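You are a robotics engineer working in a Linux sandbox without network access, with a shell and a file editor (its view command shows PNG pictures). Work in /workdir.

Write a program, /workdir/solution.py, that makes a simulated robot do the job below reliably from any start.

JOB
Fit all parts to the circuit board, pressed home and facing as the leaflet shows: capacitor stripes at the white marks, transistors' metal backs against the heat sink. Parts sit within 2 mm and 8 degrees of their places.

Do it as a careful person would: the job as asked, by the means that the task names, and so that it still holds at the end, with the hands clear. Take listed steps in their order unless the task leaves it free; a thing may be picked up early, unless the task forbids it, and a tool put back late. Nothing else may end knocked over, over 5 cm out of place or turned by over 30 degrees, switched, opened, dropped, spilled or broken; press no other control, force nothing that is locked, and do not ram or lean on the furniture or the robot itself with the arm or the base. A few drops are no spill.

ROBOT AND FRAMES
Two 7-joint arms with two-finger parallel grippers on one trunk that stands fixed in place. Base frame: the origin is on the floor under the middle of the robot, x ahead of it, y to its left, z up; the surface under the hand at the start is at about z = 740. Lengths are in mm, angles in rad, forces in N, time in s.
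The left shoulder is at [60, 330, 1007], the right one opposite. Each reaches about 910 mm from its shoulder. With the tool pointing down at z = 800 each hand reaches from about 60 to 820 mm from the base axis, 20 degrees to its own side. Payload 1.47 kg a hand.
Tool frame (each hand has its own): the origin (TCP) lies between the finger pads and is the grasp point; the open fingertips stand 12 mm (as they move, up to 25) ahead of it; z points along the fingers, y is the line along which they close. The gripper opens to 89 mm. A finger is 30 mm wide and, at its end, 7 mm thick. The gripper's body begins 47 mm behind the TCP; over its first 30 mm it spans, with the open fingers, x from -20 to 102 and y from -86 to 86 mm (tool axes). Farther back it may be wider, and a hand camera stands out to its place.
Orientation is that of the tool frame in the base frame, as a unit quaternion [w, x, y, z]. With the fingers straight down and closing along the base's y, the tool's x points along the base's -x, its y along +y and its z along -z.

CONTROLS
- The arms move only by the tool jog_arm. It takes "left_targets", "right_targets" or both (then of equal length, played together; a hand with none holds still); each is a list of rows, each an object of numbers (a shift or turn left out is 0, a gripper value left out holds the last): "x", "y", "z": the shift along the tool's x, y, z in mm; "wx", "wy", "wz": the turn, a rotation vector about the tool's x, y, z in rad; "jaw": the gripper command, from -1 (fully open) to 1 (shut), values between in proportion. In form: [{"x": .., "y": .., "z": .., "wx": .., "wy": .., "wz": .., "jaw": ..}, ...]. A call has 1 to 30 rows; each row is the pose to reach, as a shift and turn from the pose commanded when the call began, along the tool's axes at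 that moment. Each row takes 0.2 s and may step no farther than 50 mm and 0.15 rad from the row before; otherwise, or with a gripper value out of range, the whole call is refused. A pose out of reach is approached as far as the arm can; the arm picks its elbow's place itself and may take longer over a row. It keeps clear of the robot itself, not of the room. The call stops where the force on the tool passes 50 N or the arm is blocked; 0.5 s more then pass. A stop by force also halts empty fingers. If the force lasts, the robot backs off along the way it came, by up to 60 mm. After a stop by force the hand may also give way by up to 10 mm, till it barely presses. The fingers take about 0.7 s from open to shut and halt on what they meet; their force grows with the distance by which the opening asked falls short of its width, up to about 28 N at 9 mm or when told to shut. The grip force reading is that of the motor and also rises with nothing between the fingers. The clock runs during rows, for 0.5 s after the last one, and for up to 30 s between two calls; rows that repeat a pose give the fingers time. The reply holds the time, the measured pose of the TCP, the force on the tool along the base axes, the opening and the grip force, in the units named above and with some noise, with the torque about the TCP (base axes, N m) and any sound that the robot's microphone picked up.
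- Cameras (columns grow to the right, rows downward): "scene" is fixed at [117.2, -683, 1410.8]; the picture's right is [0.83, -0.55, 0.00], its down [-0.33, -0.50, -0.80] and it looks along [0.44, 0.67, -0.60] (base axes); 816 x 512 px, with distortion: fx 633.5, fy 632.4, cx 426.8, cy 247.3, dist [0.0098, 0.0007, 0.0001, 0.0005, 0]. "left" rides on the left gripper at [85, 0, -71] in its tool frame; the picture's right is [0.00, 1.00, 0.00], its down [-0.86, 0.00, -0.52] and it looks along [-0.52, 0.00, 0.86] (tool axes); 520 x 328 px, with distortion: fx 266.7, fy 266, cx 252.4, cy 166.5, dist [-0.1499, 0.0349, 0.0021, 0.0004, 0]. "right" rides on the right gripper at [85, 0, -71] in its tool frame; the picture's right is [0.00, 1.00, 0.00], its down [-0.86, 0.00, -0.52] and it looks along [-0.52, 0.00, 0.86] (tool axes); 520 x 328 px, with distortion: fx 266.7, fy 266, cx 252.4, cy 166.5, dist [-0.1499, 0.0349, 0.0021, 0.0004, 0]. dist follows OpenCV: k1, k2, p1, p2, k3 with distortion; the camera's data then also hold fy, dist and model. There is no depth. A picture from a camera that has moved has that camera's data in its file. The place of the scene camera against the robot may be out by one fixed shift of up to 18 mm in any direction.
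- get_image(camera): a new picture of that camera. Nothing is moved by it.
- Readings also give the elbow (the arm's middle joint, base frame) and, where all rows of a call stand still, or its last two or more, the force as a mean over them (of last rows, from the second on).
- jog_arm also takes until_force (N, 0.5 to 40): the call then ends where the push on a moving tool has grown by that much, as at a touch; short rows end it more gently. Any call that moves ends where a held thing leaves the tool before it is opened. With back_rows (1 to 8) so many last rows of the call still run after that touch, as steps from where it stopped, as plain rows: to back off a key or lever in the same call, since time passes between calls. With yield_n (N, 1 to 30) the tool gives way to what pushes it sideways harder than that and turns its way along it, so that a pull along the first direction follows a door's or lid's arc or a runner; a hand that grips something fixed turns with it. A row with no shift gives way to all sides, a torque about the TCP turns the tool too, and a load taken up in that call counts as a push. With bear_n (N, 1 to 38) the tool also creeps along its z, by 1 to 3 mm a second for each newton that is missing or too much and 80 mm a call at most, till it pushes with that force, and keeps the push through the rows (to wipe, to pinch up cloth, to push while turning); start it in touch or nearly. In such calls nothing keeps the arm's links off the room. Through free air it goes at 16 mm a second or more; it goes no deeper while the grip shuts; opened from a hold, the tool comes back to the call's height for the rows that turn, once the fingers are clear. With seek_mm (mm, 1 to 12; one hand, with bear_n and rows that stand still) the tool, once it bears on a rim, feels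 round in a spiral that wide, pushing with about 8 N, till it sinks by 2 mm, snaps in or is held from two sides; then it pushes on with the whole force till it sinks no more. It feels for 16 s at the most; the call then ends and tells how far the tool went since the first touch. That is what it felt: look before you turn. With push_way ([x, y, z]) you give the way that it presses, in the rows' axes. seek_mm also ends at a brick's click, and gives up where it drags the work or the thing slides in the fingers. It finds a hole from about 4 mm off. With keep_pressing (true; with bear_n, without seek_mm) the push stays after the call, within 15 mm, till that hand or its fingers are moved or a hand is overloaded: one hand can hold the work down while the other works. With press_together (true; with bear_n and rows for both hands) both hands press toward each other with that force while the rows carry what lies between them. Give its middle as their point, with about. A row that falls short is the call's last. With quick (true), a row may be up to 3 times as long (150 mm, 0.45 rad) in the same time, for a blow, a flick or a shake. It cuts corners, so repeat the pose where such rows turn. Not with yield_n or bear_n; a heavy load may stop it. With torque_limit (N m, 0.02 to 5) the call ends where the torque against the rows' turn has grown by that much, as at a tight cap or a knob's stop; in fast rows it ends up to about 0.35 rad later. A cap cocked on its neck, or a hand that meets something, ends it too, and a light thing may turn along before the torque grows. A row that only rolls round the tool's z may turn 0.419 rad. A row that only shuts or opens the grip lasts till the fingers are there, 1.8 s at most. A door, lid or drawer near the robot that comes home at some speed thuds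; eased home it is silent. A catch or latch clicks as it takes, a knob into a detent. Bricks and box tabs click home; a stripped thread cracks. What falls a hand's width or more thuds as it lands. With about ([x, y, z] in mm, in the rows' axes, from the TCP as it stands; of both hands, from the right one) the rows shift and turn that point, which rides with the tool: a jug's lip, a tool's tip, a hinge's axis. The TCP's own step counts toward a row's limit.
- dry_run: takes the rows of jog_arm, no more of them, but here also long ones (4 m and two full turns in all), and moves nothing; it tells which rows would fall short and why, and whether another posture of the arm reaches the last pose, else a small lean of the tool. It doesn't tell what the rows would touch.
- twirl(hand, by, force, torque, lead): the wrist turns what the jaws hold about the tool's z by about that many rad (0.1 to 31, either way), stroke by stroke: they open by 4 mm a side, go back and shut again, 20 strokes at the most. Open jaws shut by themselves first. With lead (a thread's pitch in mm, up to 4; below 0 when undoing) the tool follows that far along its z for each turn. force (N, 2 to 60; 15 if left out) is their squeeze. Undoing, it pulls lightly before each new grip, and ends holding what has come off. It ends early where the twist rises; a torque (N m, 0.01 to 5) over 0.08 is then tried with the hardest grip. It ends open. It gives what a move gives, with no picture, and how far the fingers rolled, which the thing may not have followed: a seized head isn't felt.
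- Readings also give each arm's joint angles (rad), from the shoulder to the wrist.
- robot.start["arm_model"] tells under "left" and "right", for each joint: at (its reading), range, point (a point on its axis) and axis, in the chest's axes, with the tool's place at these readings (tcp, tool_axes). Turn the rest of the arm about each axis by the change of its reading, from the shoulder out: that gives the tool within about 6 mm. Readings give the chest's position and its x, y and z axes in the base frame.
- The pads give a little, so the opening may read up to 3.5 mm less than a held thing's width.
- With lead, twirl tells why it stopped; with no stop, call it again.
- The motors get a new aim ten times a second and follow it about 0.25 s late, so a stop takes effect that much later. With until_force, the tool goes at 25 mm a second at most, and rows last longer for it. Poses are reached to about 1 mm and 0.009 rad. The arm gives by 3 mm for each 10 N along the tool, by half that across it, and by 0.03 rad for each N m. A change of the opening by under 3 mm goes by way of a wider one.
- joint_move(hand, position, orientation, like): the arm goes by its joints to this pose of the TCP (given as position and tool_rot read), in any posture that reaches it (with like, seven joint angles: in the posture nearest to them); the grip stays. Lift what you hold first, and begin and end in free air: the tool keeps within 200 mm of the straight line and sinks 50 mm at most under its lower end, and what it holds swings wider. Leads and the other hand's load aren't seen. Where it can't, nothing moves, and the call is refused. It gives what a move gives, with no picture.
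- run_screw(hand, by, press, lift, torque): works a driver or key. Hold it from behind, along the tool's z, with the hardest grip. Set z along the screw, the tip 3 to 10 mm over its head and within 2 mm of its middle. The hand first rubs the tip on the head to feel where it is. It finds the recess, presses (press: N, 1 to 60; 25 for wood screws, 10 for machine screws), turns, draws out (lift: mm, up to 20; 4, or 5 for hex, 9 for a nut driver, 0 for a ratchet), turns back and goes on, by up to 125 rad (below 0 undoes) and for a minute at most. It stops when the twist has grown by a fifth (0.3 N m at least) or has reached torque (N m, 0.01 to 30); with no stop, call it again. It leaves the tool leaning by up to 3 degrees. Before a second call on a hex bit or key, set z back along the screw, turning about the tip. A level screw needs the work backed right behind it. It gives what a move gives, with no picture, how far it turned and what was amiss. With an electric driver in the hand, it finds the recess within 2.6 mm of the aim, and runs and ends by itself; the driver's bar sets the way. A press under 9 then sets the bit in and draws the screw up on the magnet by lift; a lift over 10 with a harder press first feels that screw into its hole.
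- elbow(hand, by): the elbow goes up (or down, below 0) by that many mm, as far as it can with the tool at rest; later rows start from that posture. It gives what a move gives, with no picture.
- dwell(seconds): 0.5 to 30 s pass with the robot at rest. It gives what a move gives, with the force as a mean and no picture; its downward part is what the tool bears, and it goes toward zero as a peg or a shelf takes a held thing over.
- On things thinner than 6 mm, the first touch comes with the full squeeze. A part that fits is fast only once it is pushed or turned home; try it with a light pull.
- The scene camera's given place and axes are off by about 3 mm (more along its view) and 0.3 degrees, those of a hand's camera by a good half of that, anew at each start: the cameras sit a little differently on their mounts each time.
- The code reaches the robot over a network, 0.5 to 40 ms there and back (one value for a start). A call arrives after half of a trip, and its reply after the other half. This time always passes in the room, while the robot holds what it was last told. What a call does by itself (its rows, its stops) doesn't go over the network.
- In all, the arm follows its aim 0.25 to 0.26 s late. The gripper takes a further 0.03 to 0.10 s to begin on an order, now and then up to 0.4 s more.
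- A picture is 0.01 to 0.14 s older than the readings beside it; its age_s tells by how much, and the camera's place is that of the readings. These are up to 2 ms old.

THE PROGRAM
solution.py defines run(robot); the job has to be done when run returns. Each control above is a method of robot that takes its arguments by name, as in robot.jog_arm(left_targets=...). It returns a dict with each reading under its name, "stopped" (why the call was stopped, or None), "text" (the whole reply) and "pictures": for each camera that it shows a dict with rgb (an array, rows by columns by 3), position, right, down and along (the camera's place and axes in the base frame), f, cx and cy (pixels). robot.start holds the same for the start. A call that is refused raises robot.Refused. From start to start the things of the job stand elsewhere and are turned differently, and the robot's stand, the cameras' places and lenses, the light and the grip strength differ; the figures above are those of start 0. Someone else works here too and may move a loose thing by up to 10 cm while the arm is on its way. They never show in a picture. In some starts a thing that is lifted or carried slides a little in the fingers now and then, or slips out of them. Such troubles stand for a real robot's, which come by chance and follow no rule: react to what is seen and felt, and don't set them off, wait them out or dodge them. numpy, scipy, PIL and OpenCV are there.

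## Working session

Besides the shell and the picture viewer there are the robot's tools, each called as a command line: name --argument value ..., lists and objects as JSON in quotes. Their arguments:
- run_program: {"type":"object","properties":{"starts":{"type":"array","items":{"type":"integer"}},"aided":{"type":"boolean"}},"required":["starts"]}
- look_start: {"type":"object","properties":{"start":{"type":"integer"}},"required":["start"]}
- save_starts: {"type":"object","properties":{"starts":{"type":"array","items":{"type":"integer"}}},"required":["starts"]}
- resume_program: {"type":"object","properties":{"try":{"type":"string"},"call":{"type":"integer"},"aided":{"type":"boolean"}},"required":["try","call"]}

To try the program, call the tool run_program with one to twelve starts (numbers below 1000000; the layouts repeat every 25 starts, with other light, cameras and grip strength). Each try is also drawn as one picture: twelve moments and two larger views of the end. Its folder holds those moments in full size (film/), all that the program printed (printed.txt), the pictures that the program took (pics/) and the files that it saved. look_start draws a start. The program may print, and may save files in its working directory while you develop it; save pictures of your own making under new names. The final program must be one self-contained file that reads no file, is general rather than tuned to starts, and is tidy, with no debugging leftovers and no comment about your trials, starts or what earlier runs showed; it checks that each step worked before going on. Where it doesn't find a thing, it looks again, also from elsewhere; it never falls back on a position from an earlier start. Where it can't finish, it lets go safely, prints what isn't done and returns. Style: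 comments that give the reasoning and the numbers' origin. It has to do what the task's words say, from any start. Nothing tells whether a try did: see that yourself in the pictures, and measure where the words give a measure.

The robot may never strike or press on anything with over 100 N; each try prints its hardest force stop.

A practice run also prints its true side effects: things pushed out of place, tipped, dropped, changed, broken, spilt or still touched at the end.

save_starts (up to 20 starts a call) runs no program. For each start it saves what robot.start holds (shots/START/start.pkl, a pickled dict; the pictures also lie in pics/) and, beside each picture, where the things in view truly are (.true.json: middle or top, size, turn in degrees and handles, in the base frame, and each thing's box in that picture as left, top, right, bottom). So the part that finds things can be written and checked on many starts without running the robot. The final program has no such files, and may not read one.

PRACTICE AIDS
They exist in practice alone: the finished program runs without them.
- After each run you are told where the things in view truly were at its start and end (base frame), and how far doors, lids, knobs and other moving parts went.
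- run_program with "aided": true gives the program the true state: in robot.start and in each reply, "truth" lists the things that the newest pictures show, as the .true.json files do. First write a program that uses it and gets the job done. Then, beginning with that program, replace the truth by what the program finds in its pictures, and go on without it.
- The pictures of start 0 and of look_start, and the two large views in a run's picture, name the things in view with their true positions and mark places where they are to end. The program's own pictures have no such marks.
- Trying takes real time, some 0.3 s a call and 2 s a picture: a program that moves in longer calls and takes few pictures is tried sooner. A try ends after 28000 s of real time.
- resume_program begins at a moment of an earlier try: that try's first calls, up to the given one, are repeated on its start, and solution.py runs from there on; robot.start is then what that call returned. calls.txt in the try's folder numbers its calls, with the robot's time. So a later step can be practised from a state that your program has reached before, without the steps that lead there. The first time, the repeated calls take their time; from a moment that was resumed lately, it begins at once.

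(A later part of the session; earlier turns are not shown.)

```bash
cd /workdir; ls; ls src dev; wc -l src/*.py; cat src/m0_geometry.py src/m1_bench.py
```

```text
dev
pics
runs
shots
solution.py
src
start0
tr.py
truth.txt
v
dev:
__pycache__
ba0.py
ba1.py
ba2.py
base0.py
build.py
cam0.py
crops.py
ds.py
fits.pkl
kin0.py
lib.py
mont.py
pnp0.py
runs
sock.py
t_fit.py
x_collect.py
x_room.py

src:
m0_geometry.py
m1_bench.py
m2_parts.py
m3_picture.py
m4_fit.py
m5_arm.py
m6_cell.py
  146 src/m0_geometry.py
   49 src/m1_bench.py
  226 src/m2_parts.py
  178 src/m3_picture.py
  265 src/m4_fit.py
  293 src/m5_arm.py
   75 src/m6_cell.py
 1232 total
"""Fits the fourteen loose parts to the controller board, in the leaflet's order.

Each arm first calibrates its camera on the board's solder rings; from then on all is
reckoned in the board's frame (origin in the middle of its top face, x away from the
robot, y to the left, z up; mm and rad). Parts are found by fitting solid models to
several pictures. A part is picked up, measured in the fingers by the other hand's
camera, passed to the other hand if it is held the wrong way for fitting, pressed home
and looked at once more. Sizes and colours were measured in the hand cameras' pictures.
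"""
import copy
import itertools

import cv2
import numpy as np
from scipy.spatial.transform import Rotation

cv2.setNumThreads(1)
inv = np.linalg.inv
norm = np.linalg.norm
rad = np.radians
X, Y, Z = np.eye(3)
DOWN = np.diag([-1.0, 1.0, -1.0])  # the tool's axes with the fingers straight down
RANDOM = np.random.default_rng(0)


class Setback(Exception):
    """A step did not work; the part has to be looked for again."""


# ---------------------------------------------------------------- geometry

def unit(v):
    v = np.asarray(v, float)
    return v / (norm(v, axis=-1, keepdims=True) + 1e-12)


def turn(vector):
    """Rotation matrices from rotation vectors."""
    vector = np.array(vector, float)
    return Rotation.from_rotvec(vector.reshape(-1, 3)).as_matrix().reshape(vector.shape + (3,))


def angle(R):
    """By how much rotation matrices (or poses) turn."""
    return np.arccos(np.clip((R[..., 0, 0] + R[..., 1, 1] + R[..., 2, 2] - 1) / 2, -1, 1))


def pose(R=np.eye(3), p=(0, 0, 0)):
    """4 x 4 poses from rotations and positions; either may be a stack."""
    R, p = np.asarray(R, float), np.asarray(p, float)
    T = np.zeros(np.broadcast_shapes(R.shape[:-2], p.shape[:-1]) + (4, 4))
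    T[..., :3, :3], T[..., :3, 3], T[..., 3, 3] = R, p, 1
    return T


def shift(p):
    return pose(p=p)


def apply(T, points):
    """Points of a pose's own frame, in the frame that the pose is given in."""
    points = np.asarray(points, float)
    place = T[..., :3, 3] if points.ndim == 1 else T[..., None, :3, 3]
    return points @ T[..., :3, :3].swapaxes(-1, -2) + place


def facing(z, x):
    """The rotation with this z axis and an x axis as near to x as can be."""
    z = unit(z)
    y = unit(np.cross(z, x))
    return np.stack([np.cross(y, z), y, z], -1)


def compass(azimuth, elevation=0.0):
    azimuth, elevation = np.broadcast_arrays(azimuth, elevation)
    flat = np.cos(elevation)
    return np.stack([flat * np.cos(azimuth), flat * np.sin(azimuth), np.sin(elevation)], -1)


def box(x, y, z, stuff=0):
    """A box from its three ranges: a pose whose last row holds half sizes and a material."""
    ends = np.array([x, y, z], float)
    b = shift(ends.mean(1))
    b[3] = *abs(ends[:, 1] - ends[:, 0]) / 2, stuff
    return b


def placed(T, boxes):
    """Boxes moved by a pose, or by each of a stack of poses."""
    out = np.empty(np.broadcast_shapes(T.shape[:-2] + (1, 4, 4), boxes.shape))
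    out[..., :3, :] = T[..., None, :3, :3] @ boxes[..., :3, :]
    out[..., :3, 3] += T[..., None, :3, 3]
    out[..., 3, :] = boxes[..., 3, :]
    return out


def gaps(A, B, far=30.0):
    """For each set of boxes in the stack A, its least gap to the boxes B (up to far).

    B is one set or a stack like A. The gap is the widest one along the fifteen
    separating axes: never more than the true distance, and below 0 on overlap.
    """
    if len(A) > 200:  # in portions, to keep the memory small
        return np.concatenate([gaps(A[k:k + 200], B if B.ndim == 3 else B[k:k + 200], far)
                               for k in range(0, len(A), 200)])
    least = np.full(len(A), float(far))
    span_a, span_b = ((abs(S[..., :3, :3]) @ S[..., 3, :3, None])[..., 0] for S in (A, B))
    near = True
    for k in range(3):
        apart = abs(A[..., :, None, k, 3] - B[..., None, :, k, 3])
        near = near & (apart - span_a[..., :, None, k] - span_b[..., None, :, k] < far)
    n, i, j = np.nonzero(near)
    a, b = A[n, i], B[j] if B.ndim == 3 else B[n, j]
    C = a[:, :3, :3].swapaxes(1, 2) @ b[:, :3, :3]
    t = (b[:, None, :3, 3] - a[:, None, :3, 3]) @ a[:, :3, :3]
    own, other = np.broadcast_to(np.eye(3), C.shape), C.swapaxes(1, 2)
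    crossed = unit(np.cross(own[:, :, None], other[:, None]).reshape(-1, 9, 3) + 1e-7)
    axes = np.concatenate([own, other, crossed], 1)
    wide = (abs(axes @ t.swapaxes(1, 2)) - abs(axes) @ a[:, 3, :3, None]
            - abs(axes @ C) @ b[:, 3, :3, None])
    np.minimum.at(least, n, wide.max((1, 2)))
    return least


def cast(eye, rays, boxes):
    """How far unit rays from eye go till they meet a box, and that box's material."""
    depth = np.full(len(rays), np.inf, np.float32)
    stuff = np.zeros(len(rays), int)
    for b in boxes:
        to, reach = b[:3, 3] - eye, norm(b[3, :3])
        k = np.flatnonzero(rays @ to > np.sqrt(to @ to - reach ** 2)) \
            if to @ to > reach ** 2 else np.arange(len(rays))
        slope = 1 / (b[:3, :3].T @ rays[k].T + 1e-9)
        middle, half = (to @ b[:3, :3])[:, None] * slope, b[3, :3, None] * abs(slope)
        enter, leave = (middle - half).max(0), (middle + half).min(0)
        hit = (enter < leave) & (enter > 0) & (enter < depth[k])
        depth[k[hit]], stuff[k[hit]] = enter[hit], b[3, 3]
    return depth, stuff


def gauss_newton(residuals, x, rounds=4):
    for _ in range(rounds):
        r = residuals(x)
        J = np.array([(residuals(x + 1e-3 * e) - r) / 1e-3 for e in np.eye(len(x))]).T
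        x = x - np.linalg.lstsq(J, r, rcond=None)[0]
    return x


# ---------------------------------------------------------------- the bench

(UNKNOWN, WOOD, MAT, FOAM, PCB, BLACK, METAL, WHITE, BLUE, GREEN, RED, YELLOW, ORANGE,
 COPPER, GOLD, PRINT, FINGER) = range(17)

TABLE_HEIGHT = 740.0  # in the base frame, from the task
TABLE, MAT_TOP, FOAM_TOP = -28.6, -17.6, -5.6  # heights against the board's top face
FOAM_PADS = [np.array([-10.0, y, FOAM_TOP]) for y in (248, -248)]

BENCH = np.array([
    box((-600, 600), (-900, 900), (-90, TABLE), WOOD),
    box((-205, 135), (-360, 360), (-40, MAT_TOP - 0.5), WOOD),  # the tray under the mat
    box((-195, 125), (-350, 350), (-40, MAT_TOP), MAT),
    box((-115, 95), (153, 343), (-40, FOAM_TOP), FOAM),
    box((-115, 95), (-343, -153), (-40, FOAM_TOP), FOAM),
    box((-80, 80), (-124, 124), (-40, -0.1), METAL),  # the fixture
    box((-65, 65), (-105, 105), (-40, 0), PCB),
    box((-33, 31), (102, 122), (-40, 6), METAL),  # its clamps
    box((-33, 31), (-122, -102), (-40, 6), METAL),
    box((-18, 14), (-98, -66), (-5, 10.5), METAL),  # the relay's socket
    box((-55.5, -44.5), (-18, 22), (-5, 8.5), WHITE),  # the card's slot
    box((-56.5, -43.5), (-60.5, -27.5), (-5, 10.5), ORANGE),  # the fuse holders
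    box((-56.5, -43.5), (-99.5, -66.5), (-5, 10.5), YELLOW)])

ROOM = np.array([
    box((-1500, 600), (625, 700), (-90, 900)), box((430, 600), (-900, 700), (-90, 900)),  # walls
    box((-1500, -440), (575, 700), (200, 900)),  # the hooks of the pegboard beside the left elbow
    box((-350, 600), (-1500, -760), (-90, 280))])  # the things on the next bench

# The solder rings (x, y, outer radius): heat sink, transistors, capacitors, choke, terminals.
RINGS = np.array([(52, y, 3.0) for y in (64, -64)]
                 + [(38.35, y + d, 2.1) for y in (54, 18, -18, -54) for d in (5.45, 0, -5.45)]
                 + [(-2, y + d, 2.2) for y in (80, 40, 0) for d in (5, -5)]
                 + [(-2, -40 + d, 2.3) for d in (8, -8)]
                 + [(-52, y + d, 2.3) for y in (84, 48) for d in (6.5, -6.5)])
RING_POINTS = RINGS * [1, 1, 0]

# The leaflet is a sheet 420 wide that leans back by 30 degrees from its foot.
LEAFLET_LEAN = turn(rad(30) * Y)
LEAFLET = np.concatenate([placed(pose(LEAFLET_LEAN), box((0, 5), (-210, 210), (0, 310), WHITE)[None]),
                          box((0, 190), (-210, 210), (0, 2), WHITE)[None]])


def support(points):
    """The height of the bench under these points."""
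    under = (abs(points[..., None, :2] - BENCH[:, :2, 3]) < BENCH[:, 3, :2]).all(-1)
    return np.where(under, BENCH[:, 2, 3] + BENCH[:, 3, 2], TABLE).max(-1)
```

```bash
cd /workdir; cat src/m2_parts.py src/m3_picture.py
```

```text
# ---------------------------------------------------------------- the parts
# A part's frame has its origin where it meets the board (or its socket), and the board's
# axes when it faces as the leaflet shows.

class Prism:
    """A convex outline (anticlockwise, in the two axes after axis) drawn out along axis."""

    def __init__(self, outline, axis, span, stuff, faces=True):
        self.stuff, self.has_faces = stuff, faces
        low, high = (np.roll(np.c_[np.full(len(outline), s), outline], axis, 1) for s in span)
        n = len(outline)
        self.corners = np.r_[low, high]
        self.faces = [np.array([low[k - 1], low[k], high[k], high[k - 1]]) for k in range(n)] + [low[::-1], high]
        self.normals = np.array([unit(np.cross(f[1] - f[0], f[2] - f[1])) for f in self.faces])
        self.offsets = np.array([f[0] @ m for f, m in zip(self.faces, self.normals)])
        m = self.normals
        self.edges = [e for k in range(n) for e in ((low[k - 1], low[k], m[k], m[n]),
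                                                    (high[k - 1], high[k], m[k], m[n + 1]),
                                                    (low[k], high[k], m[k], m[(k + 1) % n]))]

    def depth(self, points):
        """How deep points lie inside."""
        return (self.offsets - points @ self.normals.T).min(-1)


def block(x, y, z, stuff, faces=True):
    return Prism([(x[0], y[0]), (x[1], y[0]), (x[1], y[1]), (x[0], y[1])], 2, z, stuff, faces)


def rod(centre, radius, axis, span, stuff, sides=24):
    return Prism(centre + radius * compass(np.arange(sides) * 2 * np.pi / sides)[:, :2], axis, span, stuff)


def about(middle, size):
    return middle - size / 2, middle + size / 2


def pins(ys, length, thick=1.1, wide=1.1, top=0):
    return [block(about(0, thick), about(y, wide), (-length, top), METAL) for y in ys]


def even_fractions(n):
    """n points spread evenly over the unit square (the R2 sequence)."""
    return (0.5 + np.arange(n)[:, None] * [0.7548776662, 0.5698402910]) % 1


AROUND = compass(2.399963 * np.arange(200), np.arcsin(np.linspace(-0.995, 0.995, 200)))  # even directions
CUBE_TURNS = Rotation.create_group("O").as_matrix()
HALF_TURNS = np.array([np.eye(3), turn(np.pi * X), turn(np.pi * Y), turn(np.pi * Z)])


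class Kind:
    """A kind of part: its looks, its bulk, where the pads may take it and where it belongs.

    boxes: its bulk. holds: (closing axis, width, box of the part that the pads may press on).
    lookalikes: turns about its middle that leave the outline much the same.
    either_way: it may also be fitted turned by half a turn.
    """

    def __init__(self, name, prisms, boxes, holds, homes, lookalikes, either_way=False, spacing=1.0):
        self.name, self.prisms, self.boxes, self.holds = name, prisms, np.array(boxes), holds
        self.homes = [shift(p) for p in homes]
        self.ways = [np.eye(4), pose(turn(np.pi * Z))] if either_way else [np.eye(4)]
        self.stuff = prisms[0].stuff
        self.boxes[:, 3, 3] = self.stuff
        self.corners = np.concatenate([p.corners for p in prisms])
        self.pin_length, self.height = -self.corners[:, 2].min(), self.corners[:, 2].max()
        self.middle = self.boxes[0, :3, 3]
        self.radius = norm(self.corners - self.middle, axis=1).max()
        self.lookalikes = shift(self.middle) @ pose(lookalikes) @ shift(-self.middle)
        self.materials = sorted({p.stuff for p in prisms})
        self.sample_faces(spacing)
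        self.sample_edges(1.3 * spacing)

    def buried(self, points, own, depth):
        return np.any([p.depth(points) > depth for p in self.prisms if p is not own and p.has_faces]
                      + [np.zeros(len(points), bool)], 0)

    def sample_faces(self, spacing):
        """Points spread over the outer surface, and a few of them for quick searches."""
        rows = []
        for prism in (p for p in self.prisms if p.has_faces):
            for face, normal in zip(prism.faces, prism.normals):
                a, b = face[1:-1] - face[0], face[2:] - face[0]
                areas = np.cumsum(norm(np.cross(a, b), axis=1)) / 2
                n = int(np.ceil(areas[-1] / spacing ** 2))
                k = np.searchsorted(areas, (np.arange(n) + 0.5) / n * areas[-1])
                f = even_fractions(n)
                f = np.where(f.sum(1, keepdims=True) > 1, 1 - f, f)
                points = face[0] + f[:, :1] * a[k] + f[:, 1:] * b[k]
                points = points[~self.buried(points + 0.02 * normal, prism, 0)]
                rest = *normal, areas[-1] / n, self.materials.index(prism.stuff)
                rows.append(np.c_[points, np.tile(rest, (len(points), 1))])
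        rows = np.concatenate(rows)
        self.points, self.normals, self.areas, self.layers = rows[:, :3], rows[:, 3:6], rows[:, 6], rows[:, 7].astype(int)
        total = np.cumsum(self.areas)
        self.few = np.searchsorted(total, (np.arange(360) + 0.5) / 360 * total[-1])
        self.few_areas = np.float32([np.maximum(self.normals[self.few] @ d, 0) * total[-1] / 360
                                     * ~self.hidden(self.points[self.few], 200 * d) for d in AROUND])

    def sample_edges(self, spacing):
        """Points on the edges: place, direction, the two faces' normals and the length they stand for."""
        rows = []
        for prism in self.prisms:
            own = []
            for a, b, m1, m2 in prism.edges:
                n = int(np.ceil(norm(b - a) / spacing))
                own += [np.r_[a + (k + 0.5) / n * (b - a), unit(b - a), m1, m2, norm(b - a) / n]
                        for k in range(n) if norm(b - a) > 0.7]
            own = np.array(own)
            # An edge that runs over another prism is buried just outside both of its faces.
            sunk = self.buried(own[:, :3] + 0.02 * (own[:, 6:9] + own[:, 9:12]), prism, 0)
            rows.append(own[~sunk])
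        self.edges = np.concatenate(rows)

    def hidden(self, points, eye):
        """Which of its points the part itself hides from an eye (all in its own frame)."""
        hidden = np.zeros(len(points), bool)
        for prism in (p for p in self.prisms if p.has_faces and np.ptp(p.corners, axis=0).min() > 1.2):
            start = prism.normals @ points.T - prism.offsets[:, None] + 0.15
            end = (prism.normals @ eye - prism.offsets + 0.15)[:, None]
            t = start / (start - end + 1e-9)
            enter = np.where(start > 0, np.where(end < 0, t, 2), 0).max(0)
            hidden |= enter < np.where((start <= 0) & (end > 0), t, 1).min(0)
        return hidden


def flat_holds(bulk, axes):
    return [(np.eye(3)[k], 2 * bulk[3, k], bulk) for k in axes]


def transistor():
    body = (-2.5, 2.5), (-8, 8), (5, 26)
    prisms = [block(*body, BLACK), block((2, 2.6), (-6.8, 6.8), (6.5, 24.5), METAL)] + pins((-5.45, 0, 5.45), 7, 0.6, 1.2, 5)
    return Kind("transistor", prisms, [box(*body), box((-0.5, 0.5), (-6, 6), (-7, 5))], flat_holds(box(*body), (0, 1)),
                [(38.35, y, 0) for y in (54, 18, -18, -54)], HALF_TURNS, spacing=0.7)


def heat_sink():
    body = (-10, 10), (-75, 75), (0, 40)
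    fins = [block((-6, 10), about(y, 2), (0, 40), GOLD, faces=False) for y in np.linspace(-74, 74, 29)[1:-1]]
    return Kind("heat sink", [block(*body, GOLD)] + pins((-64, 64), 6, 2.6, 2.6) + fins,
                [box(*body)] + [box((-1.5, 1.5), about(y, 3), (-6, 0)) for y in (-64, 64)],
                flat_holds(box(*body), (0, 2)), [(52, 0, 0)], HALF_TURNS, spacing=2.0)


def capacitor():
    stripe = 12.6 * compass(rad(np.linspace(60, 120, 5)))[:, :2]
    prisms = [rod((0, 0), 12.5, 2, (0, 32), BLUE), rod((0, 0), 10.5, 2, (31.5, 32.1), METAL),
              Prism(stripe, 2, (0.5, 31), WHITE), block((-4, 4), (8, 13), (31.5, 32.5), WHITE)] + pins((-5, 5), 6)
    # Three slabs stand for the round can.
    slabs = [placed(pose(turn(rad(a) * Z)), box((-12.5, 12.5), (-6, 6), (0, 32))[None])[0] for a in (0, 60, 120)]
    holds = [(compass(a), 25, placed(pose(turn(a * Z)), box((-12.5, 12.5), (-2, 2), (1, 31))[None])[0])
             for a in rad(np.arange(0, 180, 15))]
    spins = turn(rad(np.arange(0, 360, 20))[:, None] * Z)
    return Kind("capacitor", prisms, slabs + [box((-0.7, 0.7), (-5.7, 5.7), (-6, 0))], holds,
                [(-2, y, 0) for y in (80, 40, 0)], np.r_[spins, turn(np.pi * X) @ spins])


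def relay():
    body = (-14, 14), (-14, 14), (0, 25)
    blades = [block(about(8, 0.8), about(0, 6.3), (-9, 0), METAL)] + [
        block(about(x, 6.3), about(y, 0.8), (-9, 0), METAL) for x, y in ((-1.2, 8.5), (-1.2, -8.5), (-7.5, 0))]
    text = [block((0.8, 4.6), (-7.5, 7.5), (24.5, 25.05), PRINT), block((-4.6, -0.8), (-10.5, 10.5), (24.5, 25.05), PRINT)]
    return Kind("relay", [block(*body, BLACK)] + blades + text, [box(*body), box((-11, 8.5), (-9, 9), (-9, 0))],
                flat_holds(box(*body), (0, 1)), [(-2, -82, 10.5)], CUBE_TURNS)


def choke():
    foot = (-8, 8), (-13, 13), (0, 2.5)
    prisms = [rod((0, 15.7), 13.0, 0, (-4.5, 4.5), COPPER), rod((0, 15.7), 11, 0, (-6.3, 6.3), COPPER),
              block(*foot, BLACK)] + pins((-8, 8), 6, 1.3, 1.3)
    ring = [placed(pose(turn(rad(a) * X), 15.7 * Z), box((-6.5, 6.5), (-13, 13), (-6.2, 6.2))[None])[0] for a in (0, 60, 120)]
    holds = [(X, 13, box((-6.5, 6.5), (-9, 9), (8, 27))), (Y, 26, box((-6.5, 6.5), (-13, 13), (0, 17)))]
    return Kind("choke", prisms, ring + [box(*foot), box((-0.7, 0.7), (-8.7, 8.7), (-6, 0))], holds,
                [(-2, -40, 0)], turn(rad(np.arange(0, 360, 30))[:, None] * X), either_way=True)


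def terminal():
    body = (-7, 7), (-13, 13), (0, 18)
    prisms = ([Prism([(0, -7), (11, -7), (18, -4), (18, 7), (0, 7)], 1, (-13, 13), GREEN)] + pins((-6.5, 6.5), 6, 1.2, 1.2)
              + [block((-7.1, -6.5), about(y, 7), (2.5, 9.5), BLACK) for y in (-6.5, 6.5)]
              + [rod((1.5, y), 3, 2, (17.5, 19), METAL, 12) for y in (-6.5, 6.5)])
    holds = [(X, 14, box((-7, 7), (-13, 13), (0, 11))), (Y, 26, box((-6, 7), (-13, 13), (0, 18)))]
    return Kind("terminal", prisms, [box(*body), box((-0.7, 0.7), (-7.2, 7.2), (-6, 0))], holds,
                [(-52, y, 0) for y in (84, 48)], CUBE_TURNS[abs(CUBE_TURNS[:, 1, 1]) > 0.5])


def fuse(name, stuff, y):
    body = (-4.3, 4.3), (-14.5, 14.5), (0, 21)
    prisms = ([block((-3.6, 3.6), (-14.5, 14.5), (0, 18), stuff), block((-4.4, 4.4), (-14.5, 14.5), (18, 21), stuff)]
              + pins((-8.25, 8.25), 9, 0.8, 8))
    return Kind(name, prisms, [box(*body), box((-0.5, 0.5), (-12.3, 12.3), (-9, 0))], flat_holds(box(*body), (0, 1)),
                [(-50, y, 10.5)], CUBE_TURNS[CUBE_TURNS[:, 0, 0] > 0.5], either_way=True)


def logic_card():
    sheet = (-0.8, 0.8), (-18, 18), (0, 26)
    header, chip = ((-2.5, 2.5), (-17, 17), (0, 3)), ((-3.3, -0.5), (-7, 7), (7, 19))
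    tabs = [block((-0.8, 0.8), y, (-7, 0), METAL) for y in ((-15, -6.2), (-1.1, 15))]
    return Kind("logic card", [block(*sheet, RED), block(*header, BLACK), block(*chip, BLACK)] + tabs,
                [box(*sheet), box(*header), box(*chip), box((-0.8, 0.8), (-15, 15), (-7, 0))],
                flat_holds(box(*sheet), (0, 1)), [(-50, 2, 8.5)], HALF_TURNS)


def kinds_in_order():
    """The kinds of parts in the order of the leaflet's steps."""
    return [transistor(), heat_sink(), capacitor(), relay(), choke(), terminal(),
            fuse("yellow fuse", YELLOW, -83), fuse("orange fuse", ORANGE, -44), logic_card()]


class Part:
    """One part, where it was last seen."""

    def __init__(self, kind, T):
        self.kind, self.pose = kind, T
        self.home = None  # its place on the board, once it is fitted

    @property
    def middle(self):
        return apply(self.pose, self.kind.middle)

    def boxes(self):
        return placed(self.pose, self.kind.boxes)


# ---------------------------------------------------------------- pictures

class Picture:
    """A hand camera's picture, with the hands as they stood when it was taken."""

    def __init__(self, shot, arm):
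        self.arm, self.shot, self.rgb = arm, shot, shot["rgb"]
        axes = Rotation.from_matrix(np.c_[shot["right"], shot["down"], shot["along"]])
        self.reported = pose(axes.as_matrix(), shot["position"])
        self.hands = np.concatenate([placed(arm.tool, hand_boxes(arm.width)[:FINGER_BOXES]),
                                     placed(arm.other.tool, hand_boxes(arm.other.width))])

    @property
    def eye(self):
        return inv(self.arm.base) @ self.reported @ self.arm.mount

    def project(self, points, eye=None):
        """Pixels of points, by OpenCV's lens model; far outside for what is out of view."""
        eye = self.eye if eye is None else eye
        c = (points - eye[:3, 3]) @ eye[:3, :3]
        depth = np.maximum(c[..., 2], 1e-3)
        x, y = c[..., 0] / depth, c[..., 1] / depth
        r = np.minimum(x * x + y * y, 3)
        s = self.shot
        k1, k2, p1, p2, k3 = s["dist"]
        g = 1 + r * (k1 + r * (k2 + r * k3))
        u = s["cx"] + s["f"] * (x * g + 2 * p1 * x * y + p2 * (r + 2 * x * x))
        v = s["cy"] + s["fy"] * (y * g + p1 * (r + 2 * y * y) + 2 * p2 * x * y)
        return np.where(r[..., None] < 3, np.stack([u, v], -1), -1000)

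    def sample(self, points, how=cv2.INTER_CUBIC):
        """The colours at a grid of points, and which of the points are in the picture."""
        at = self.project(points).astype(np.float32)
        inside = ((at > 1) & (at < np.array(self.rgb.shape[1::-1]) - 2)).all(-1)
        return cv2.remap(self.rgb, at, None, how, borderMode=cv2.BORDER_REPLICATE), inside

    def in_sight(self, points, boxes=()):
        """Which points are in the picture and hidden neither by a hand nor by these boxes."""
        flat, eye = points.reshape(-1, 3), self.eye[:3, 3]
        depth, _ = cast(eye, unit(flat - eye), [*self.hands, *boxes])
        at = self.project(flat)
        inside = ((at > 1) & (at < np.array(self.rgb.shape[1::-1]) - 2)).all(-1)
        return (inside & (depth > norm(flat - eye, axis=1))).reshape(points.shape[:-1])


def level_grid(centre, xs, ys):
    """Points of a level plane: rows go along y, columns along x."""
    return np.asarray(centre, float) + xs[None, :, None] * X + ys[:, None, None] * Y


def colour_features(rgb):
    """Log brightness, and the logs of red and blue against green, which shade leaves alone.

    The 10 grey levels added keep the grain of dark pixels from looking like colour.
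    """
    log = np.log(np.asarray(rgb, np.float32) + 10)
    return np.stack([log.mean(-1), log[..., 0] - log[..., 1], log[..., 2] - log[..., 1]], -1)


def rough_board_poses(picture):
    """Poses of the green patches that have the bare board's size, 130 x 210, nearest first."""
    xs, ys = np.arange(200, 1000, 2.0), np.arange(-500, 500, 2.0)
    rgb, inside = picture.sample(level_grid((0, 0, 0), xs, ys), cv2.INTER_LINEAR)
    f = colour_features(rgb)
    green = (inside & (f[..., 1] < -0.15) & (f[..., 2] < -0.04)).astype(np.uint8)
    green = cv2.morphologyEx(green, cv2.MORPH_CLOSE, np.ones((3, 3), np.uint8))
    green = cv2.morphologyEx(green, cv2.MORPH_OPEN, np.ones((3, 3), np.uint8))
    found = []
    for outline in cv2.findContours(green, cv2.RETR_EXTERNAL, cv2.CHAIN_APPROX_SIMPLE)[0]:
        (i, j), sides, degrees = cv2.minAreaRect(outline)
        if abs(2 * np.sort(sides) - [130, 210]).max() < 30:
            yaw = rad((degrees + 45) % 90 - 45)
            found.append(pose(turn(yaw * Z), (xs[0] + 2 * i, ys[0] + 2 * j, 0)))
    return sorted(found, key=lambda T: T[0, 3])


def ring_pattern_shift(picture, reach=16):
    """Where the pattern of all rings lies against its expected place, to half a mm."""
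    steps = np.arange(-115, 115, 0.5)
    grey = picture.sample(level_grid((0, 0, 0), steps, steps))[0][..., ::2].mean(2).astype(np.uint8)
    bright = np.clip(grey.astype(np.float32) - cv2.medianBlur(grey, 21), 0, 40)
    pattern = np.zeros_like(bright)
    for x, y, r in RINGS:
        d = np.hypot(steps[None] - x, steps[:, None] - y) / r
        pattern += np.select([d < 0.5, d < 1, d < 1.4], [-1, 1, -0.5]).astype(np.float32)
    m = 2 * reach
    i, j = cv2.minMaxLoc(cv2.matchTemplate(bright, pattern[m:-m, m:-m], cv2.TM_CCORR))[3]
    return np.array([i - m, j - m, 0]) / 2


def find_rings(picture, offset, reach):
    """Indices and pixels of the rings that are seen within reach of their expected places."""
    step, indices, pixels = 0.125, [], []
    for k in np.flatnonzero(picture.in_sight(RING_POINTS + offset)):
        r, centre = RINGS[k, 2], RING_POINTS[k] + offset
        near, wide = np.arange(-r - 0.5, r + 0.51, step), np.arange(-r - 0.5 - reach, r + 0.51 + reach, step)
        d = np.hypot(*np.meshgrid(near, near))
        ring = cv2.GaussianBlur((0.25 + 0.75 * (d < r) - (d < r / 2)).astype(np.float32), (0, 0), 0.3 / step)
        grey = picture.sample(level_grid(centre, wide, wide))[0][..., ::2].mean(2, dtype=np.float32)
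        match = cv2.matchTemplate(grey, ring, cv2.TM_CCOEFF_NORMED)
        _, best, _, (i, j) = cv2.minMaxLoc(match)
        if best > 0.65 and 0 < min(i, j) and max(i, j) < len(match) - 1:
            di, dj = ((a - c) / (2 * (a + c - 2 * best) - 1e-9)
                      for a, _, c in (match[j, i - 1:i + 2], match[j - 1:j + 2, i]))
            indices.append(k)
            pixels.append(picture.project(centre + np.array([i + di, j + dj, 0]) * step - reach * (X + Y)))
    return np.array(indices, int), np.array(pixels).reshape(-1, 2)


def calibrate(arm, pictures):
    """Fits the camera's place on its mount and the board's pose to the rings in the pictures.

    Returns the number of pictures that agree with the result. Angles are scaled by the
    200 mm viewing distance, so that all ten unknowns are in mm.
    """
    base, mount = arm.base, arm.mount

    def poses(x):
        return base @ pose(turn(x[3] / 200 * Z), x[:3]), mount @ pose(turn(x[7:] / 200), x[4:7])

    def errors(x):
        b, m = poses(x)
        return [p.project(RING_POINTS[k], inv(b) @ p.reported @ m) - at for p, k, at in seen]

    def residuals(x):
        return np.r_[np.concatenate(errors(x)).ravel() * weights, 0.05 * x]

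    x, seen = np.zeros(10), []
    for reach in (2.0, 1.5):
        seen = [(p, *find_rings(p, ring_pattern_shift(p) if reach == 2 else 0, reach)) for p in pictures]
        seen = [s for s in seen if len(s[1]) >= 6]
        if not seen:
            return 0
        weights = 1.0
        for _ in range(4):
            x = gauss_newton(residuals, x, 2)
            weights = 1 / np.hypot(1, np.concatenate(errors(x)).ravel() / 0.5)
        arm.set_frames(*poses(x))
    return sum(np.median(norm(e, axis=1)) < 0.8 for e in errors(x))


def find_leaflet(pictures):
    """The pose of the leaflet's foot: pale paper just inside its outline, wood just outside."""
    foot, side = np.linspace(-200, 200, 21), np.linspace(15, 120, 8)
    inner = [(0, y, 5) for y in foot] + [(0, s * 205, z) for s in (1, -1) for z in side]
    outer = [(0, y, -6) for y in foot] + [(0, s * 217, z) for s in (1, -1) for z in side]
    points = np.array(inner + outer) @ LEAFLET_LEAN.T
    signs = np.repeat([1.0, -1.0], len(inner))
    maps = []
    for p in pictures:
        f = colour_features(cv2.blur(p.rgb, (3, 3)))
        paper = np.clip((0.3 - abs(f[..., 1]) - abs(f[..., 2])) / 0.1, -1, 1)
        maps.append(paper * (f[..., 0] > np.median(f[..., 0]) - 0.6))  # the dark fingers say nothing

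    def poses(x):
        return pose(turn(x[:, 2:] / 200 * Z), np.c_[x[:, :2], np.full(len(x), TABLE)])

    def score(x):
        at = apply(poses(x), points)
        return sum(cv2.remap(m, p.project(at).astype(np.float32), None, cv2.INTER_LINEAR) @ signs
                   for p, m in zip(pictures, maps))

    x = RANDOM.uniform((140, -300, -70), (400, 300, 70), (4000, 3))
    for spread in (25, 12, 6, 3, 1.5):
        best = x[np.argsort(-score(x))[:30]]
        x = np.r_[best, np.repeat(best, 15, 0) + RANDOM.normal(0, spread, (450, 3)) * (0.5, 2, 0.7)]
    scores = score(x)
    return poses(x)[scores.argmax()], scores.max() / len(points)


def colour_balance(pictures):
    """How a camera's colours are off, from the pink foam pads, which are large and plain."""
    steps = np.arange(-80, 81, 10.0)
    points = np.concatenate([level_grid(pad, steps, steps) for pad in FOAM_PADS])
    pink = np.concatenate([p.sample(points)[0][p.in_sight(points)] for p in pictures])
    return np.median(colour_features(pink), 0) - (5.05, 0.34, 0.05)
```

```bash
cd /workdir; cat src/m4_fit.py
```

```text
# ---------------------------------------------------------------- fitting models to pictures

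# Each material's colours, as rows of: share, the three colour features, the spread in
# brightness and the spread in the other two.
COLOURS = {
    UNKNOWN: [(0.6, 4.8, 0.03, -0.03, 0.5, 0.1), (0.4, 4.4, 0, -0.1, 0.8, 0.7)],
    WOOD: [(0.7, 4.8, 0.22, -0.37, 0.25, 0.07), (0.3, 4.2, 0.28, -0.5, 0.4, 0.09)],
    MAT: [(0.7, 4.8, -0.2, 0.13, 0.2, 0.06), (0.3, 4.2, -0.2, 0.13, 0.4, 0.08)],
    FOAM: [(0.7, 5.05, 0.34, 0.05, 0.2, 0.06), (0.3, 4.4, 0.38, 0.05, 0.4, 0.1)],
    PCB: [(0.7, 4.3, -0.62, -0.43, 0.3, 0.12), (0.3, 4.8, -0.25, -0.2, 0.4, 0.15)],
    BLACK: [(0.8, 3.6, 0.03, 0, 0.3, 0.1), (0.2, 4.3, 0.03, 0, 0.4, 0.06)],
    METAL: [(0.6, 5, 0.03, -0.03, 0.4, 0.08), (0.4, 4.6, 0.1, -0.1, 0.5, 0.2)],
    WHITE: [(1, 4.9, 0.03, -0.03, 0.35, 0.09)],
    BLUE: [(0.6, 4, -0.2, 0.55, 0.3, 0.13), (0.2, 4.3, -0.05, 0.3, 0.4, 0.1), (0.2, 3.9, 0.1, 0.45, 0.3, 0.12)],
    GREEN: [(0.7, 4.4, -0.7, -0.5, 0.35, 0.13), (0.3, 4.6, -0.4, -0.3, 0.4, 0.12)],
    RED: [(0.6, 3.9, 0.95, 0.12, 0.35, 0.13), (0.4, 4.3, 0.6, 0.07, 0.4, 0.13)],
    YELLOW: [(0.6, 4.7, 0.16, -1.2, 0.3, 0.2), (0.4, 5, 0.12, -0.7, 0.3, 0.12)],
    ORANGE: [(0.6, 4.6, 0.65, -0.9, 0.3, 0.2), (0.4, 4.9, 0.52, -0.5, 0.3, 0.12)],
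    COPPER: [(0.7, 4.2, 0.4, -0.75, 0.45, 0.22), (0.3, 3.7, 0.65, -0.6, 0.45, 0.25)],
    GOLD: [(0.5, 3.6, 0.4, -1.25, 0.5, 0.25), (0.5, 4.5, 0.3, -0.8, 0.4, 0.14)],
    PRINT: [(0.5, 4.8, 0.02, 0, 0.35, 0.06), (0.5, 4.1, 0.02, 0, 0.35, 0.06)],
    FINGER: [(1, 3.7, 0.02, 0, 0.35, 0.08)],
}
COLOUR_LOW, COLOUR_STEP, COLOUR_BINS = np.array([2.3, -1.6, -2.4]), np.array([0.15, 0.05, 0.05]), (23, 68, 76)


def colour_tables():
    """For each material, how likely each bin of colour features is."""
    f = COLOUR_LOW + COLOUR_STEP * (np.indices(COLOUR_BINS).reshape(3, -1).T + 0.5)
    tables = np.zeros((len(COLOURS), len(f)), np.float32)
    for stuff, rows in COLOURS.items():
        for share, *mean, shade, hue in rows:
            tables[stuff] += share / (shade * hue ** 2) * np.exp(-(((f - mean) / (shade, hue, hue)) ** 2).sum(1) / 2)
    return tables


LIKELIHOOD = colour_tables()
ANY_BACKGROUND = LIKELIHOOD[[UNKNOWN, WOOD, MAT, FOAM]].mean(0) + 0.01


class View:
    """A picture round one place, as an ideal camera aimed at it would see it.

    boxes are the known things, which hide a part or are its background. Poses are reckoned
    in frame; for a part in the fingers that is the holder's tool frame.
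    """

    def __init__(self, picture, centre, radius, boxes, frame=np.eye(4), zoom=1.25, other_arm=False):
        eye = picture.eye
        camera = pose(facing(centre - eye[:3, 3], eye[:3, 0]), eye[:3, 3])
        self.focal = zoom * picture.shot["f"]
        self.half = int(self.focal * min(1.0, radius / norm(centre - eye[:3, 3])))
        steps = np.arange(-self.half, self.half + 1) / self.focal
        rays = unit(level_grid(Z, steps, steps))
        directions = rays @ camera[:3, :3].T
        rgb, inside = picture.sample(eye[:3, 3] + directions)
        reach, stuff = cast(eye[:3, 3], directions.reshape(-1, 3), [*picture.hands, *boxes])
        self.depth = np.float32(np.minimum(reach.reshape(inside.shape), 1e4) * rays[..., 2] * inside)
        self.nearest = cv2.erode(self.depth, np.ones((5, 5), np.uint8))
        self.rgb = cv2.GaussianBlur(np.float32(rgb), (0, 0), 0.6)
        bins = ((colour_features(rgb) - picture.arm.balance - COLOUR_LOW) / COLOUR_STEP).astype(int)
        self.bins = np.ravel_multi_index(bins.reshape(-1, 3).T, COLOUR_BINS, mode="clip")
        self.background = 0.75 * LIKELIHOOD[stuff, self.bins] + 0.25 * ANY_BACKGROUND[self.bins]
        self.camera = inv(frame) @ camera
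        # How an error between the two arms' frames would move this camera.
        self.drift = frame[:3, :3].T * other_arm
        self.cache = {}

    def evidence(self, kind):
        """Per material and pixel, the log odds of the part against the background (about -3 to 3)."""
        if kind not in self.cache:
            own = LIKELIHOOD[kind.materials][:, self.bins]
            self.cache[kind] = np.log(own / (self.background + 0.05 * own.sum(0)) + 0.04)
        return self.cache[kind]

    def project(self, points, T):
        """Columns, rows and depths of a part's points, for a pose or a stack of poses."""
        M = np.float32(inv(self.camera) @ T)
        c = M[..., :3, :3] @ np.float32(points.T) + M[..., :3, 3:]
        scale = self.focal / np.maximum(c[..., 2, :], 1)
        return c[..., 0, :] * scale + self.half, c[..., 1, :] * scale + self.half, c[..., 2, :]

    def pixel(self, u, v):
        size = 2 * self.half + 1
        return np.clip(v + 0.5, 0, size - 1).astype(np.int32) * size + np.clip(u + 0.5, 0, size - 1).astype(np.int32)

    def eye_from(self, T):
        """The camera's place in the part's frame."""
        return ((self.camera[:3, 3] - T[..., :3, 3])[..., None, :] @ T[..., :3, :3])[..., 0, :]


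def quick_scores(kind, T, views):
    """For a stack of poses, the colour evidence summed over the area that the part would cover."""
    total = np.zeros(len(T))
    for view, k in itertools.product(views, range(0, len(T), 400)):
        some = T[k:k + 400]
        u, v, depth = view.project(kind.points[kind.few], some)
        at = view.pixel(u, v)
        odds = view.evidence(kind).ravel()[at + kind.layers[kind.few] * view.depth.size]
        areas = kind.few_areas[((view.eye_from(some) - kind.middle) @ AROUND.T).argmax(1)]
        total[k:k + 400] += (odds * areas * (depth < view.depth.ravel()[at] + 3)).sum(1)
    return total / len(views)


def jiggle(kind, T, by_mm, by_rad):
    """The poses, each shifted and turned about the part's middle at random."""
    middle = apply(T, kind.middle)
    spin = RANDOM.normal(0, by_rad, middle.shape)
    spin[:, [0, 2]] *= min(1, 25 / kind.radius)  # a long part's ends would swing far
    R = T[:, :3, :3] @ turn(spin)
    return pose(R, middle + RANDOM.normal(0, by_mm, middle.shape) - R @ kind.middle)


def climb(kind, T, score, schedule):
    """Improves each pose by random steps; schedule rows are (poses kept, step in mm, step in rad)."""
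    value = score(T)
    for keep, by_mm, by_rad in schedule:
        order = np.argsort(-value)[:keep]
        T, value = T[order], value[order]
        trial = jiggle(kind, np.repeat(T, 16, 0), by_mm, by_rad).reshape(len(T), 16, 4, 4)
        values = score(trial.reshape(-1, 4, 4)).reshape(len(T), 16)
        better = np.flatnonzero(values.max(1) > value)
        T[better], value[better] = trial[better, values[better].argmax(1)], values[better].max(1)
    order = np.argsort(-value)
    return T[order], value[order]


def difference(kind, A, B):
    """How far the part's corners lie apart at most between two poses that look different."""
    return min(norm(apply(A, kind.corners) - apply(B @ W, kind.corners), axis=1).max() for W in kind.ways)


def visible_edges(kind, T, view):
    """The rows of kind.edges that show in a view: outlines, and creases of over 20 degrees."""
    eye = view.eye_from(T)
    e = kind.edges
    to = eye - e[:, :3]
    a, b = (to * e[:, 6:9]).sum(1) > 0, (to * e[:, 9:12]).sum(1) > 0
    e = e[(a != b) | (a & b & ((e[:, 6:9] * e[:, 9:12]).sum(1) < 0.94))]
    u, v, depth = view.project(e[:, :3], T)
    e = e[depth < view.nearest.ravel()[view.pixel(u, v)] + 2.5]
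    return e[~kind.hidden(e[:, :3], eye)]


def match_edges(edges, T, view, reach):
    """Looks across each edge for a step in colour within reach pixels.

    Returns the points, the way across, how far that way the step lies (mm), how clear it
    is (0 to 1) and the size of a pixel there.
    """
    points = apply(T, edges[:, :3])
    across = unit(np.cross(edges[:, 3:6] @ T[:3, :3].T, points - view.camera[:3, 3]))
    flat = (across @ view.camera[:3, :3])[:, :2]
    n = unit(flat)
    u, v, depth = view.project(edges[:, :3], T)
    d = np.arange(-reach - 1.5, reach + 1.51, 0.5)
    line = sum(cv2.remap(view.rgb, np.float32(u[:, None] + d * n[:, :1] - s * n[:, 1:]),
                         np.float32(v[:, None] + d * n[:, 1:] + s * n[:, :1]), cv2.INTER_LINEAR,
                         borderMode=cv2.BORDER_REPLICATE) for s in (-1, 0, 1)) / 3
    step = norm(line[:, 4:] - line[:, :-4], axis=2)
    contrast = (step / (norm(line[:, 4:] + line[:, :-4], axis=2) / 2 + 60))[:, 1:-1]
    before, here, after = step[:, :-2], step[:, 1:-1], step[:, 2:]
    offset = d[3:-3] + 0.25 * (after - before) / np.maximum(2 * here - before - after, 1e-6)
    clear = contrast ** 2 / (contrast ** 2 + 0.1 ** 2) * (here >= before) * (here > after)
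    k = np.arange(len(edges)), (clear * np.exp(-(d[3:-3] / reach) ** 2)).argmax(1)
    size = depth / view.focal * norm(flat, axis=1)
    return points, across, np.clip(offset[k], -reach - 1, reach + 1) * size, clear[k], size


def refine(kind, T, views, reaches=(4, 3, 3, 2, 2, 2), prior=None):
    """Moves a pose till the model's edges lie on the pictures' edges.

    The unknowns are a shift, a turn about the middle, and an offset between the arms' frames,
    which is seen where the holder has turned between pictures. prior(T) may add weighted
    errors that should be 0. Returns the pose and the views, moved by that offset.
    """
    views, drift = [copy.copy(v) for v in views], np.zeros(3)
    for k, reach in enumerate(reaches):
        if k % 3 == 0:
            edges = [visible_edges(kind, T, v) for v in views]
        middle = apply(T, kind.middle)

        def moved(x):
            return shift(middle + x[:3]) @ pose(turn(x[3:6])) @ shift(-middle) @ T

        H = np.diag([0.3] * 3 + [30.0] * 3 + [1.0] * 3)  # damping; the arms' frames agree to about 1 mm
        g = np.r_[np.zeros(6), -drift]
        for view, e in zip(views, edges):
            if len(e):
                points, across, miss, clear, size = match_edges(e, T, view, reach)
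                J = np.c_[across, np.cross(points - middle, across), -across @ view.drift]
                w = 1.5 * e[:, 12] * clear / (1 + (miss / (0.4 * reach * size)) ** 2)
                H += J.T @ (J * w[:, None])
                g += J.T @ (w * miss)
        if prior:
            r = prior(T)
            J = np.array([(prior(moved(1e-4 * e)) - r) / 1e-4 for e in np.eye(9)]).T
            H, g = H + J.T @ J, g - J.T @ r
        x = np.linalg.solve(H, g)
        T, drift = moved(x), drift + x[6:]
        for view in views:
            view.camera = shift(view.drift @ x[6:]) @ view.camera
    return T, views


class Fit:
    """A pose and how well the pictures bear it out.

    colour: the mean log odds over the area in sight. outline: the share of edges that are found.
    """

    def __init__(self, kind, T, views):
        self.pose, self.views = T, views
        odds, area, found, length = np.zeros((4, len(views)))
        for i, view in enumerate(views):
            eye = view.eye_from(T)
            w = kind.areas * (unit(eye - kind.points) * kind.normals).sum(1)
            u, v, depth = view.project(kind.points, T)
            at = view.pixel(u, v)
            k = np.flatnonzero((w > 0) & (depth < view.depth.ravel()[at] + 1.5))
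            k = k[~kind.hidden(kind.points[k], eye)]
            odds[i], area[i] = view.evidence(kind)[kind.layers[k], at[k]] @ w[k], w[k].sum()
            e = visible_edges(kind, T, view)
            if len(e):
                _, _, miss, clear, size = match_edges(e, T, view, 2)
                found[i], length[i] = e[:, 12] @ (clear * np.exp(-(miss / size / 1.3) ** 2)), e[:, 12].sum()
        self.colours = odds / (area + 20)
        self.colour, self.outline = odds.sum() / (area.sum() + 20), found.sum() / (length.sum() + 10)
        self.score = (odds.sum() + 4 * (found.sum() - 0.3 * length.sum())) / len(views)


def best_fit(kind, T, views, score, tries=5, prior=None):
    """Refines the best of these poses and of their lookalikes; the winner also tells its lead."""
    T, _ = climb(kind, T, score, [(12, 1.0, 0.06), (6, 0.7, 0.04)])
    first, _ = refine(kind, T[0], views, prior=prior)
    alike, _ = climb(kind, first @ kind.lookalikes, score, [(24, 1.0, 0.05), (12, 0.7, 0.04), (10, 0.5, 0.03)])
    starts = [first]
    for S in (alike[0], *T[:2], *alike[1:]):
        if len(starts) < tries and all(difference(kind, S, other) > 3 for other in starts):
            starts.append(S)
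    fits = sorted((Fit(kind, *refine(kind, S, views, prior=prior)) for S in starts), key=lambda f: -f.score)
    best = fits[0]
    best.lead = min([best.score - f.score for f in fits if difference(kind, f.pose, best.pose) > 8] + [np.inf])
    return best


def search(kind, centre, views, spread, seeds=()):
    """Rough poses of a loose part near centre, the best first, and the measure they were judged by."""
    def score(T):
        # Bodies do not sink into the bench.
        body = apply(T, kind.points[kind.few][kind.points[kind.few, 2] > 0][::8])
        sunk = np.maximum(support(apply(T, kind.middle)) - 12 - body[..., 2].min(1), 0)
        return quick_scores(kind, T, views) - 50 * sunk

    # Most parts rest on a face; some lean on an edge of the tray or of a foam pad.
    level = (turn(rad(np.arange(0, 90, 10))[:, None] * Z)[:, None] @ CUBE_TURNS).reshape(-1, 3, 3)
    R = np.r_[level, level, level, Rotation.random(600, RANDOM).as_matrix()]
    if kind.radius > 50:  # the heat sink does not stand on end
        R = np.tile(R[abs(R[:, 2, 1]) < 0.3], (3, 1, 1))
    T = jiggle(kind, pose(R, centre - R @ kind.middle), spread, 0.05)
    T = np.concatenate([T] + [np.repeat(S[None], 3, 0) for S in seeds])
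    T, value = climb(kind, T, score, [(60, 3, 0.2), (40, 2.5, 0.15), (30, 2, 0.12), (20, 1.5, 0.1), (16, 1, 0.07)])
    return T, value, score
```

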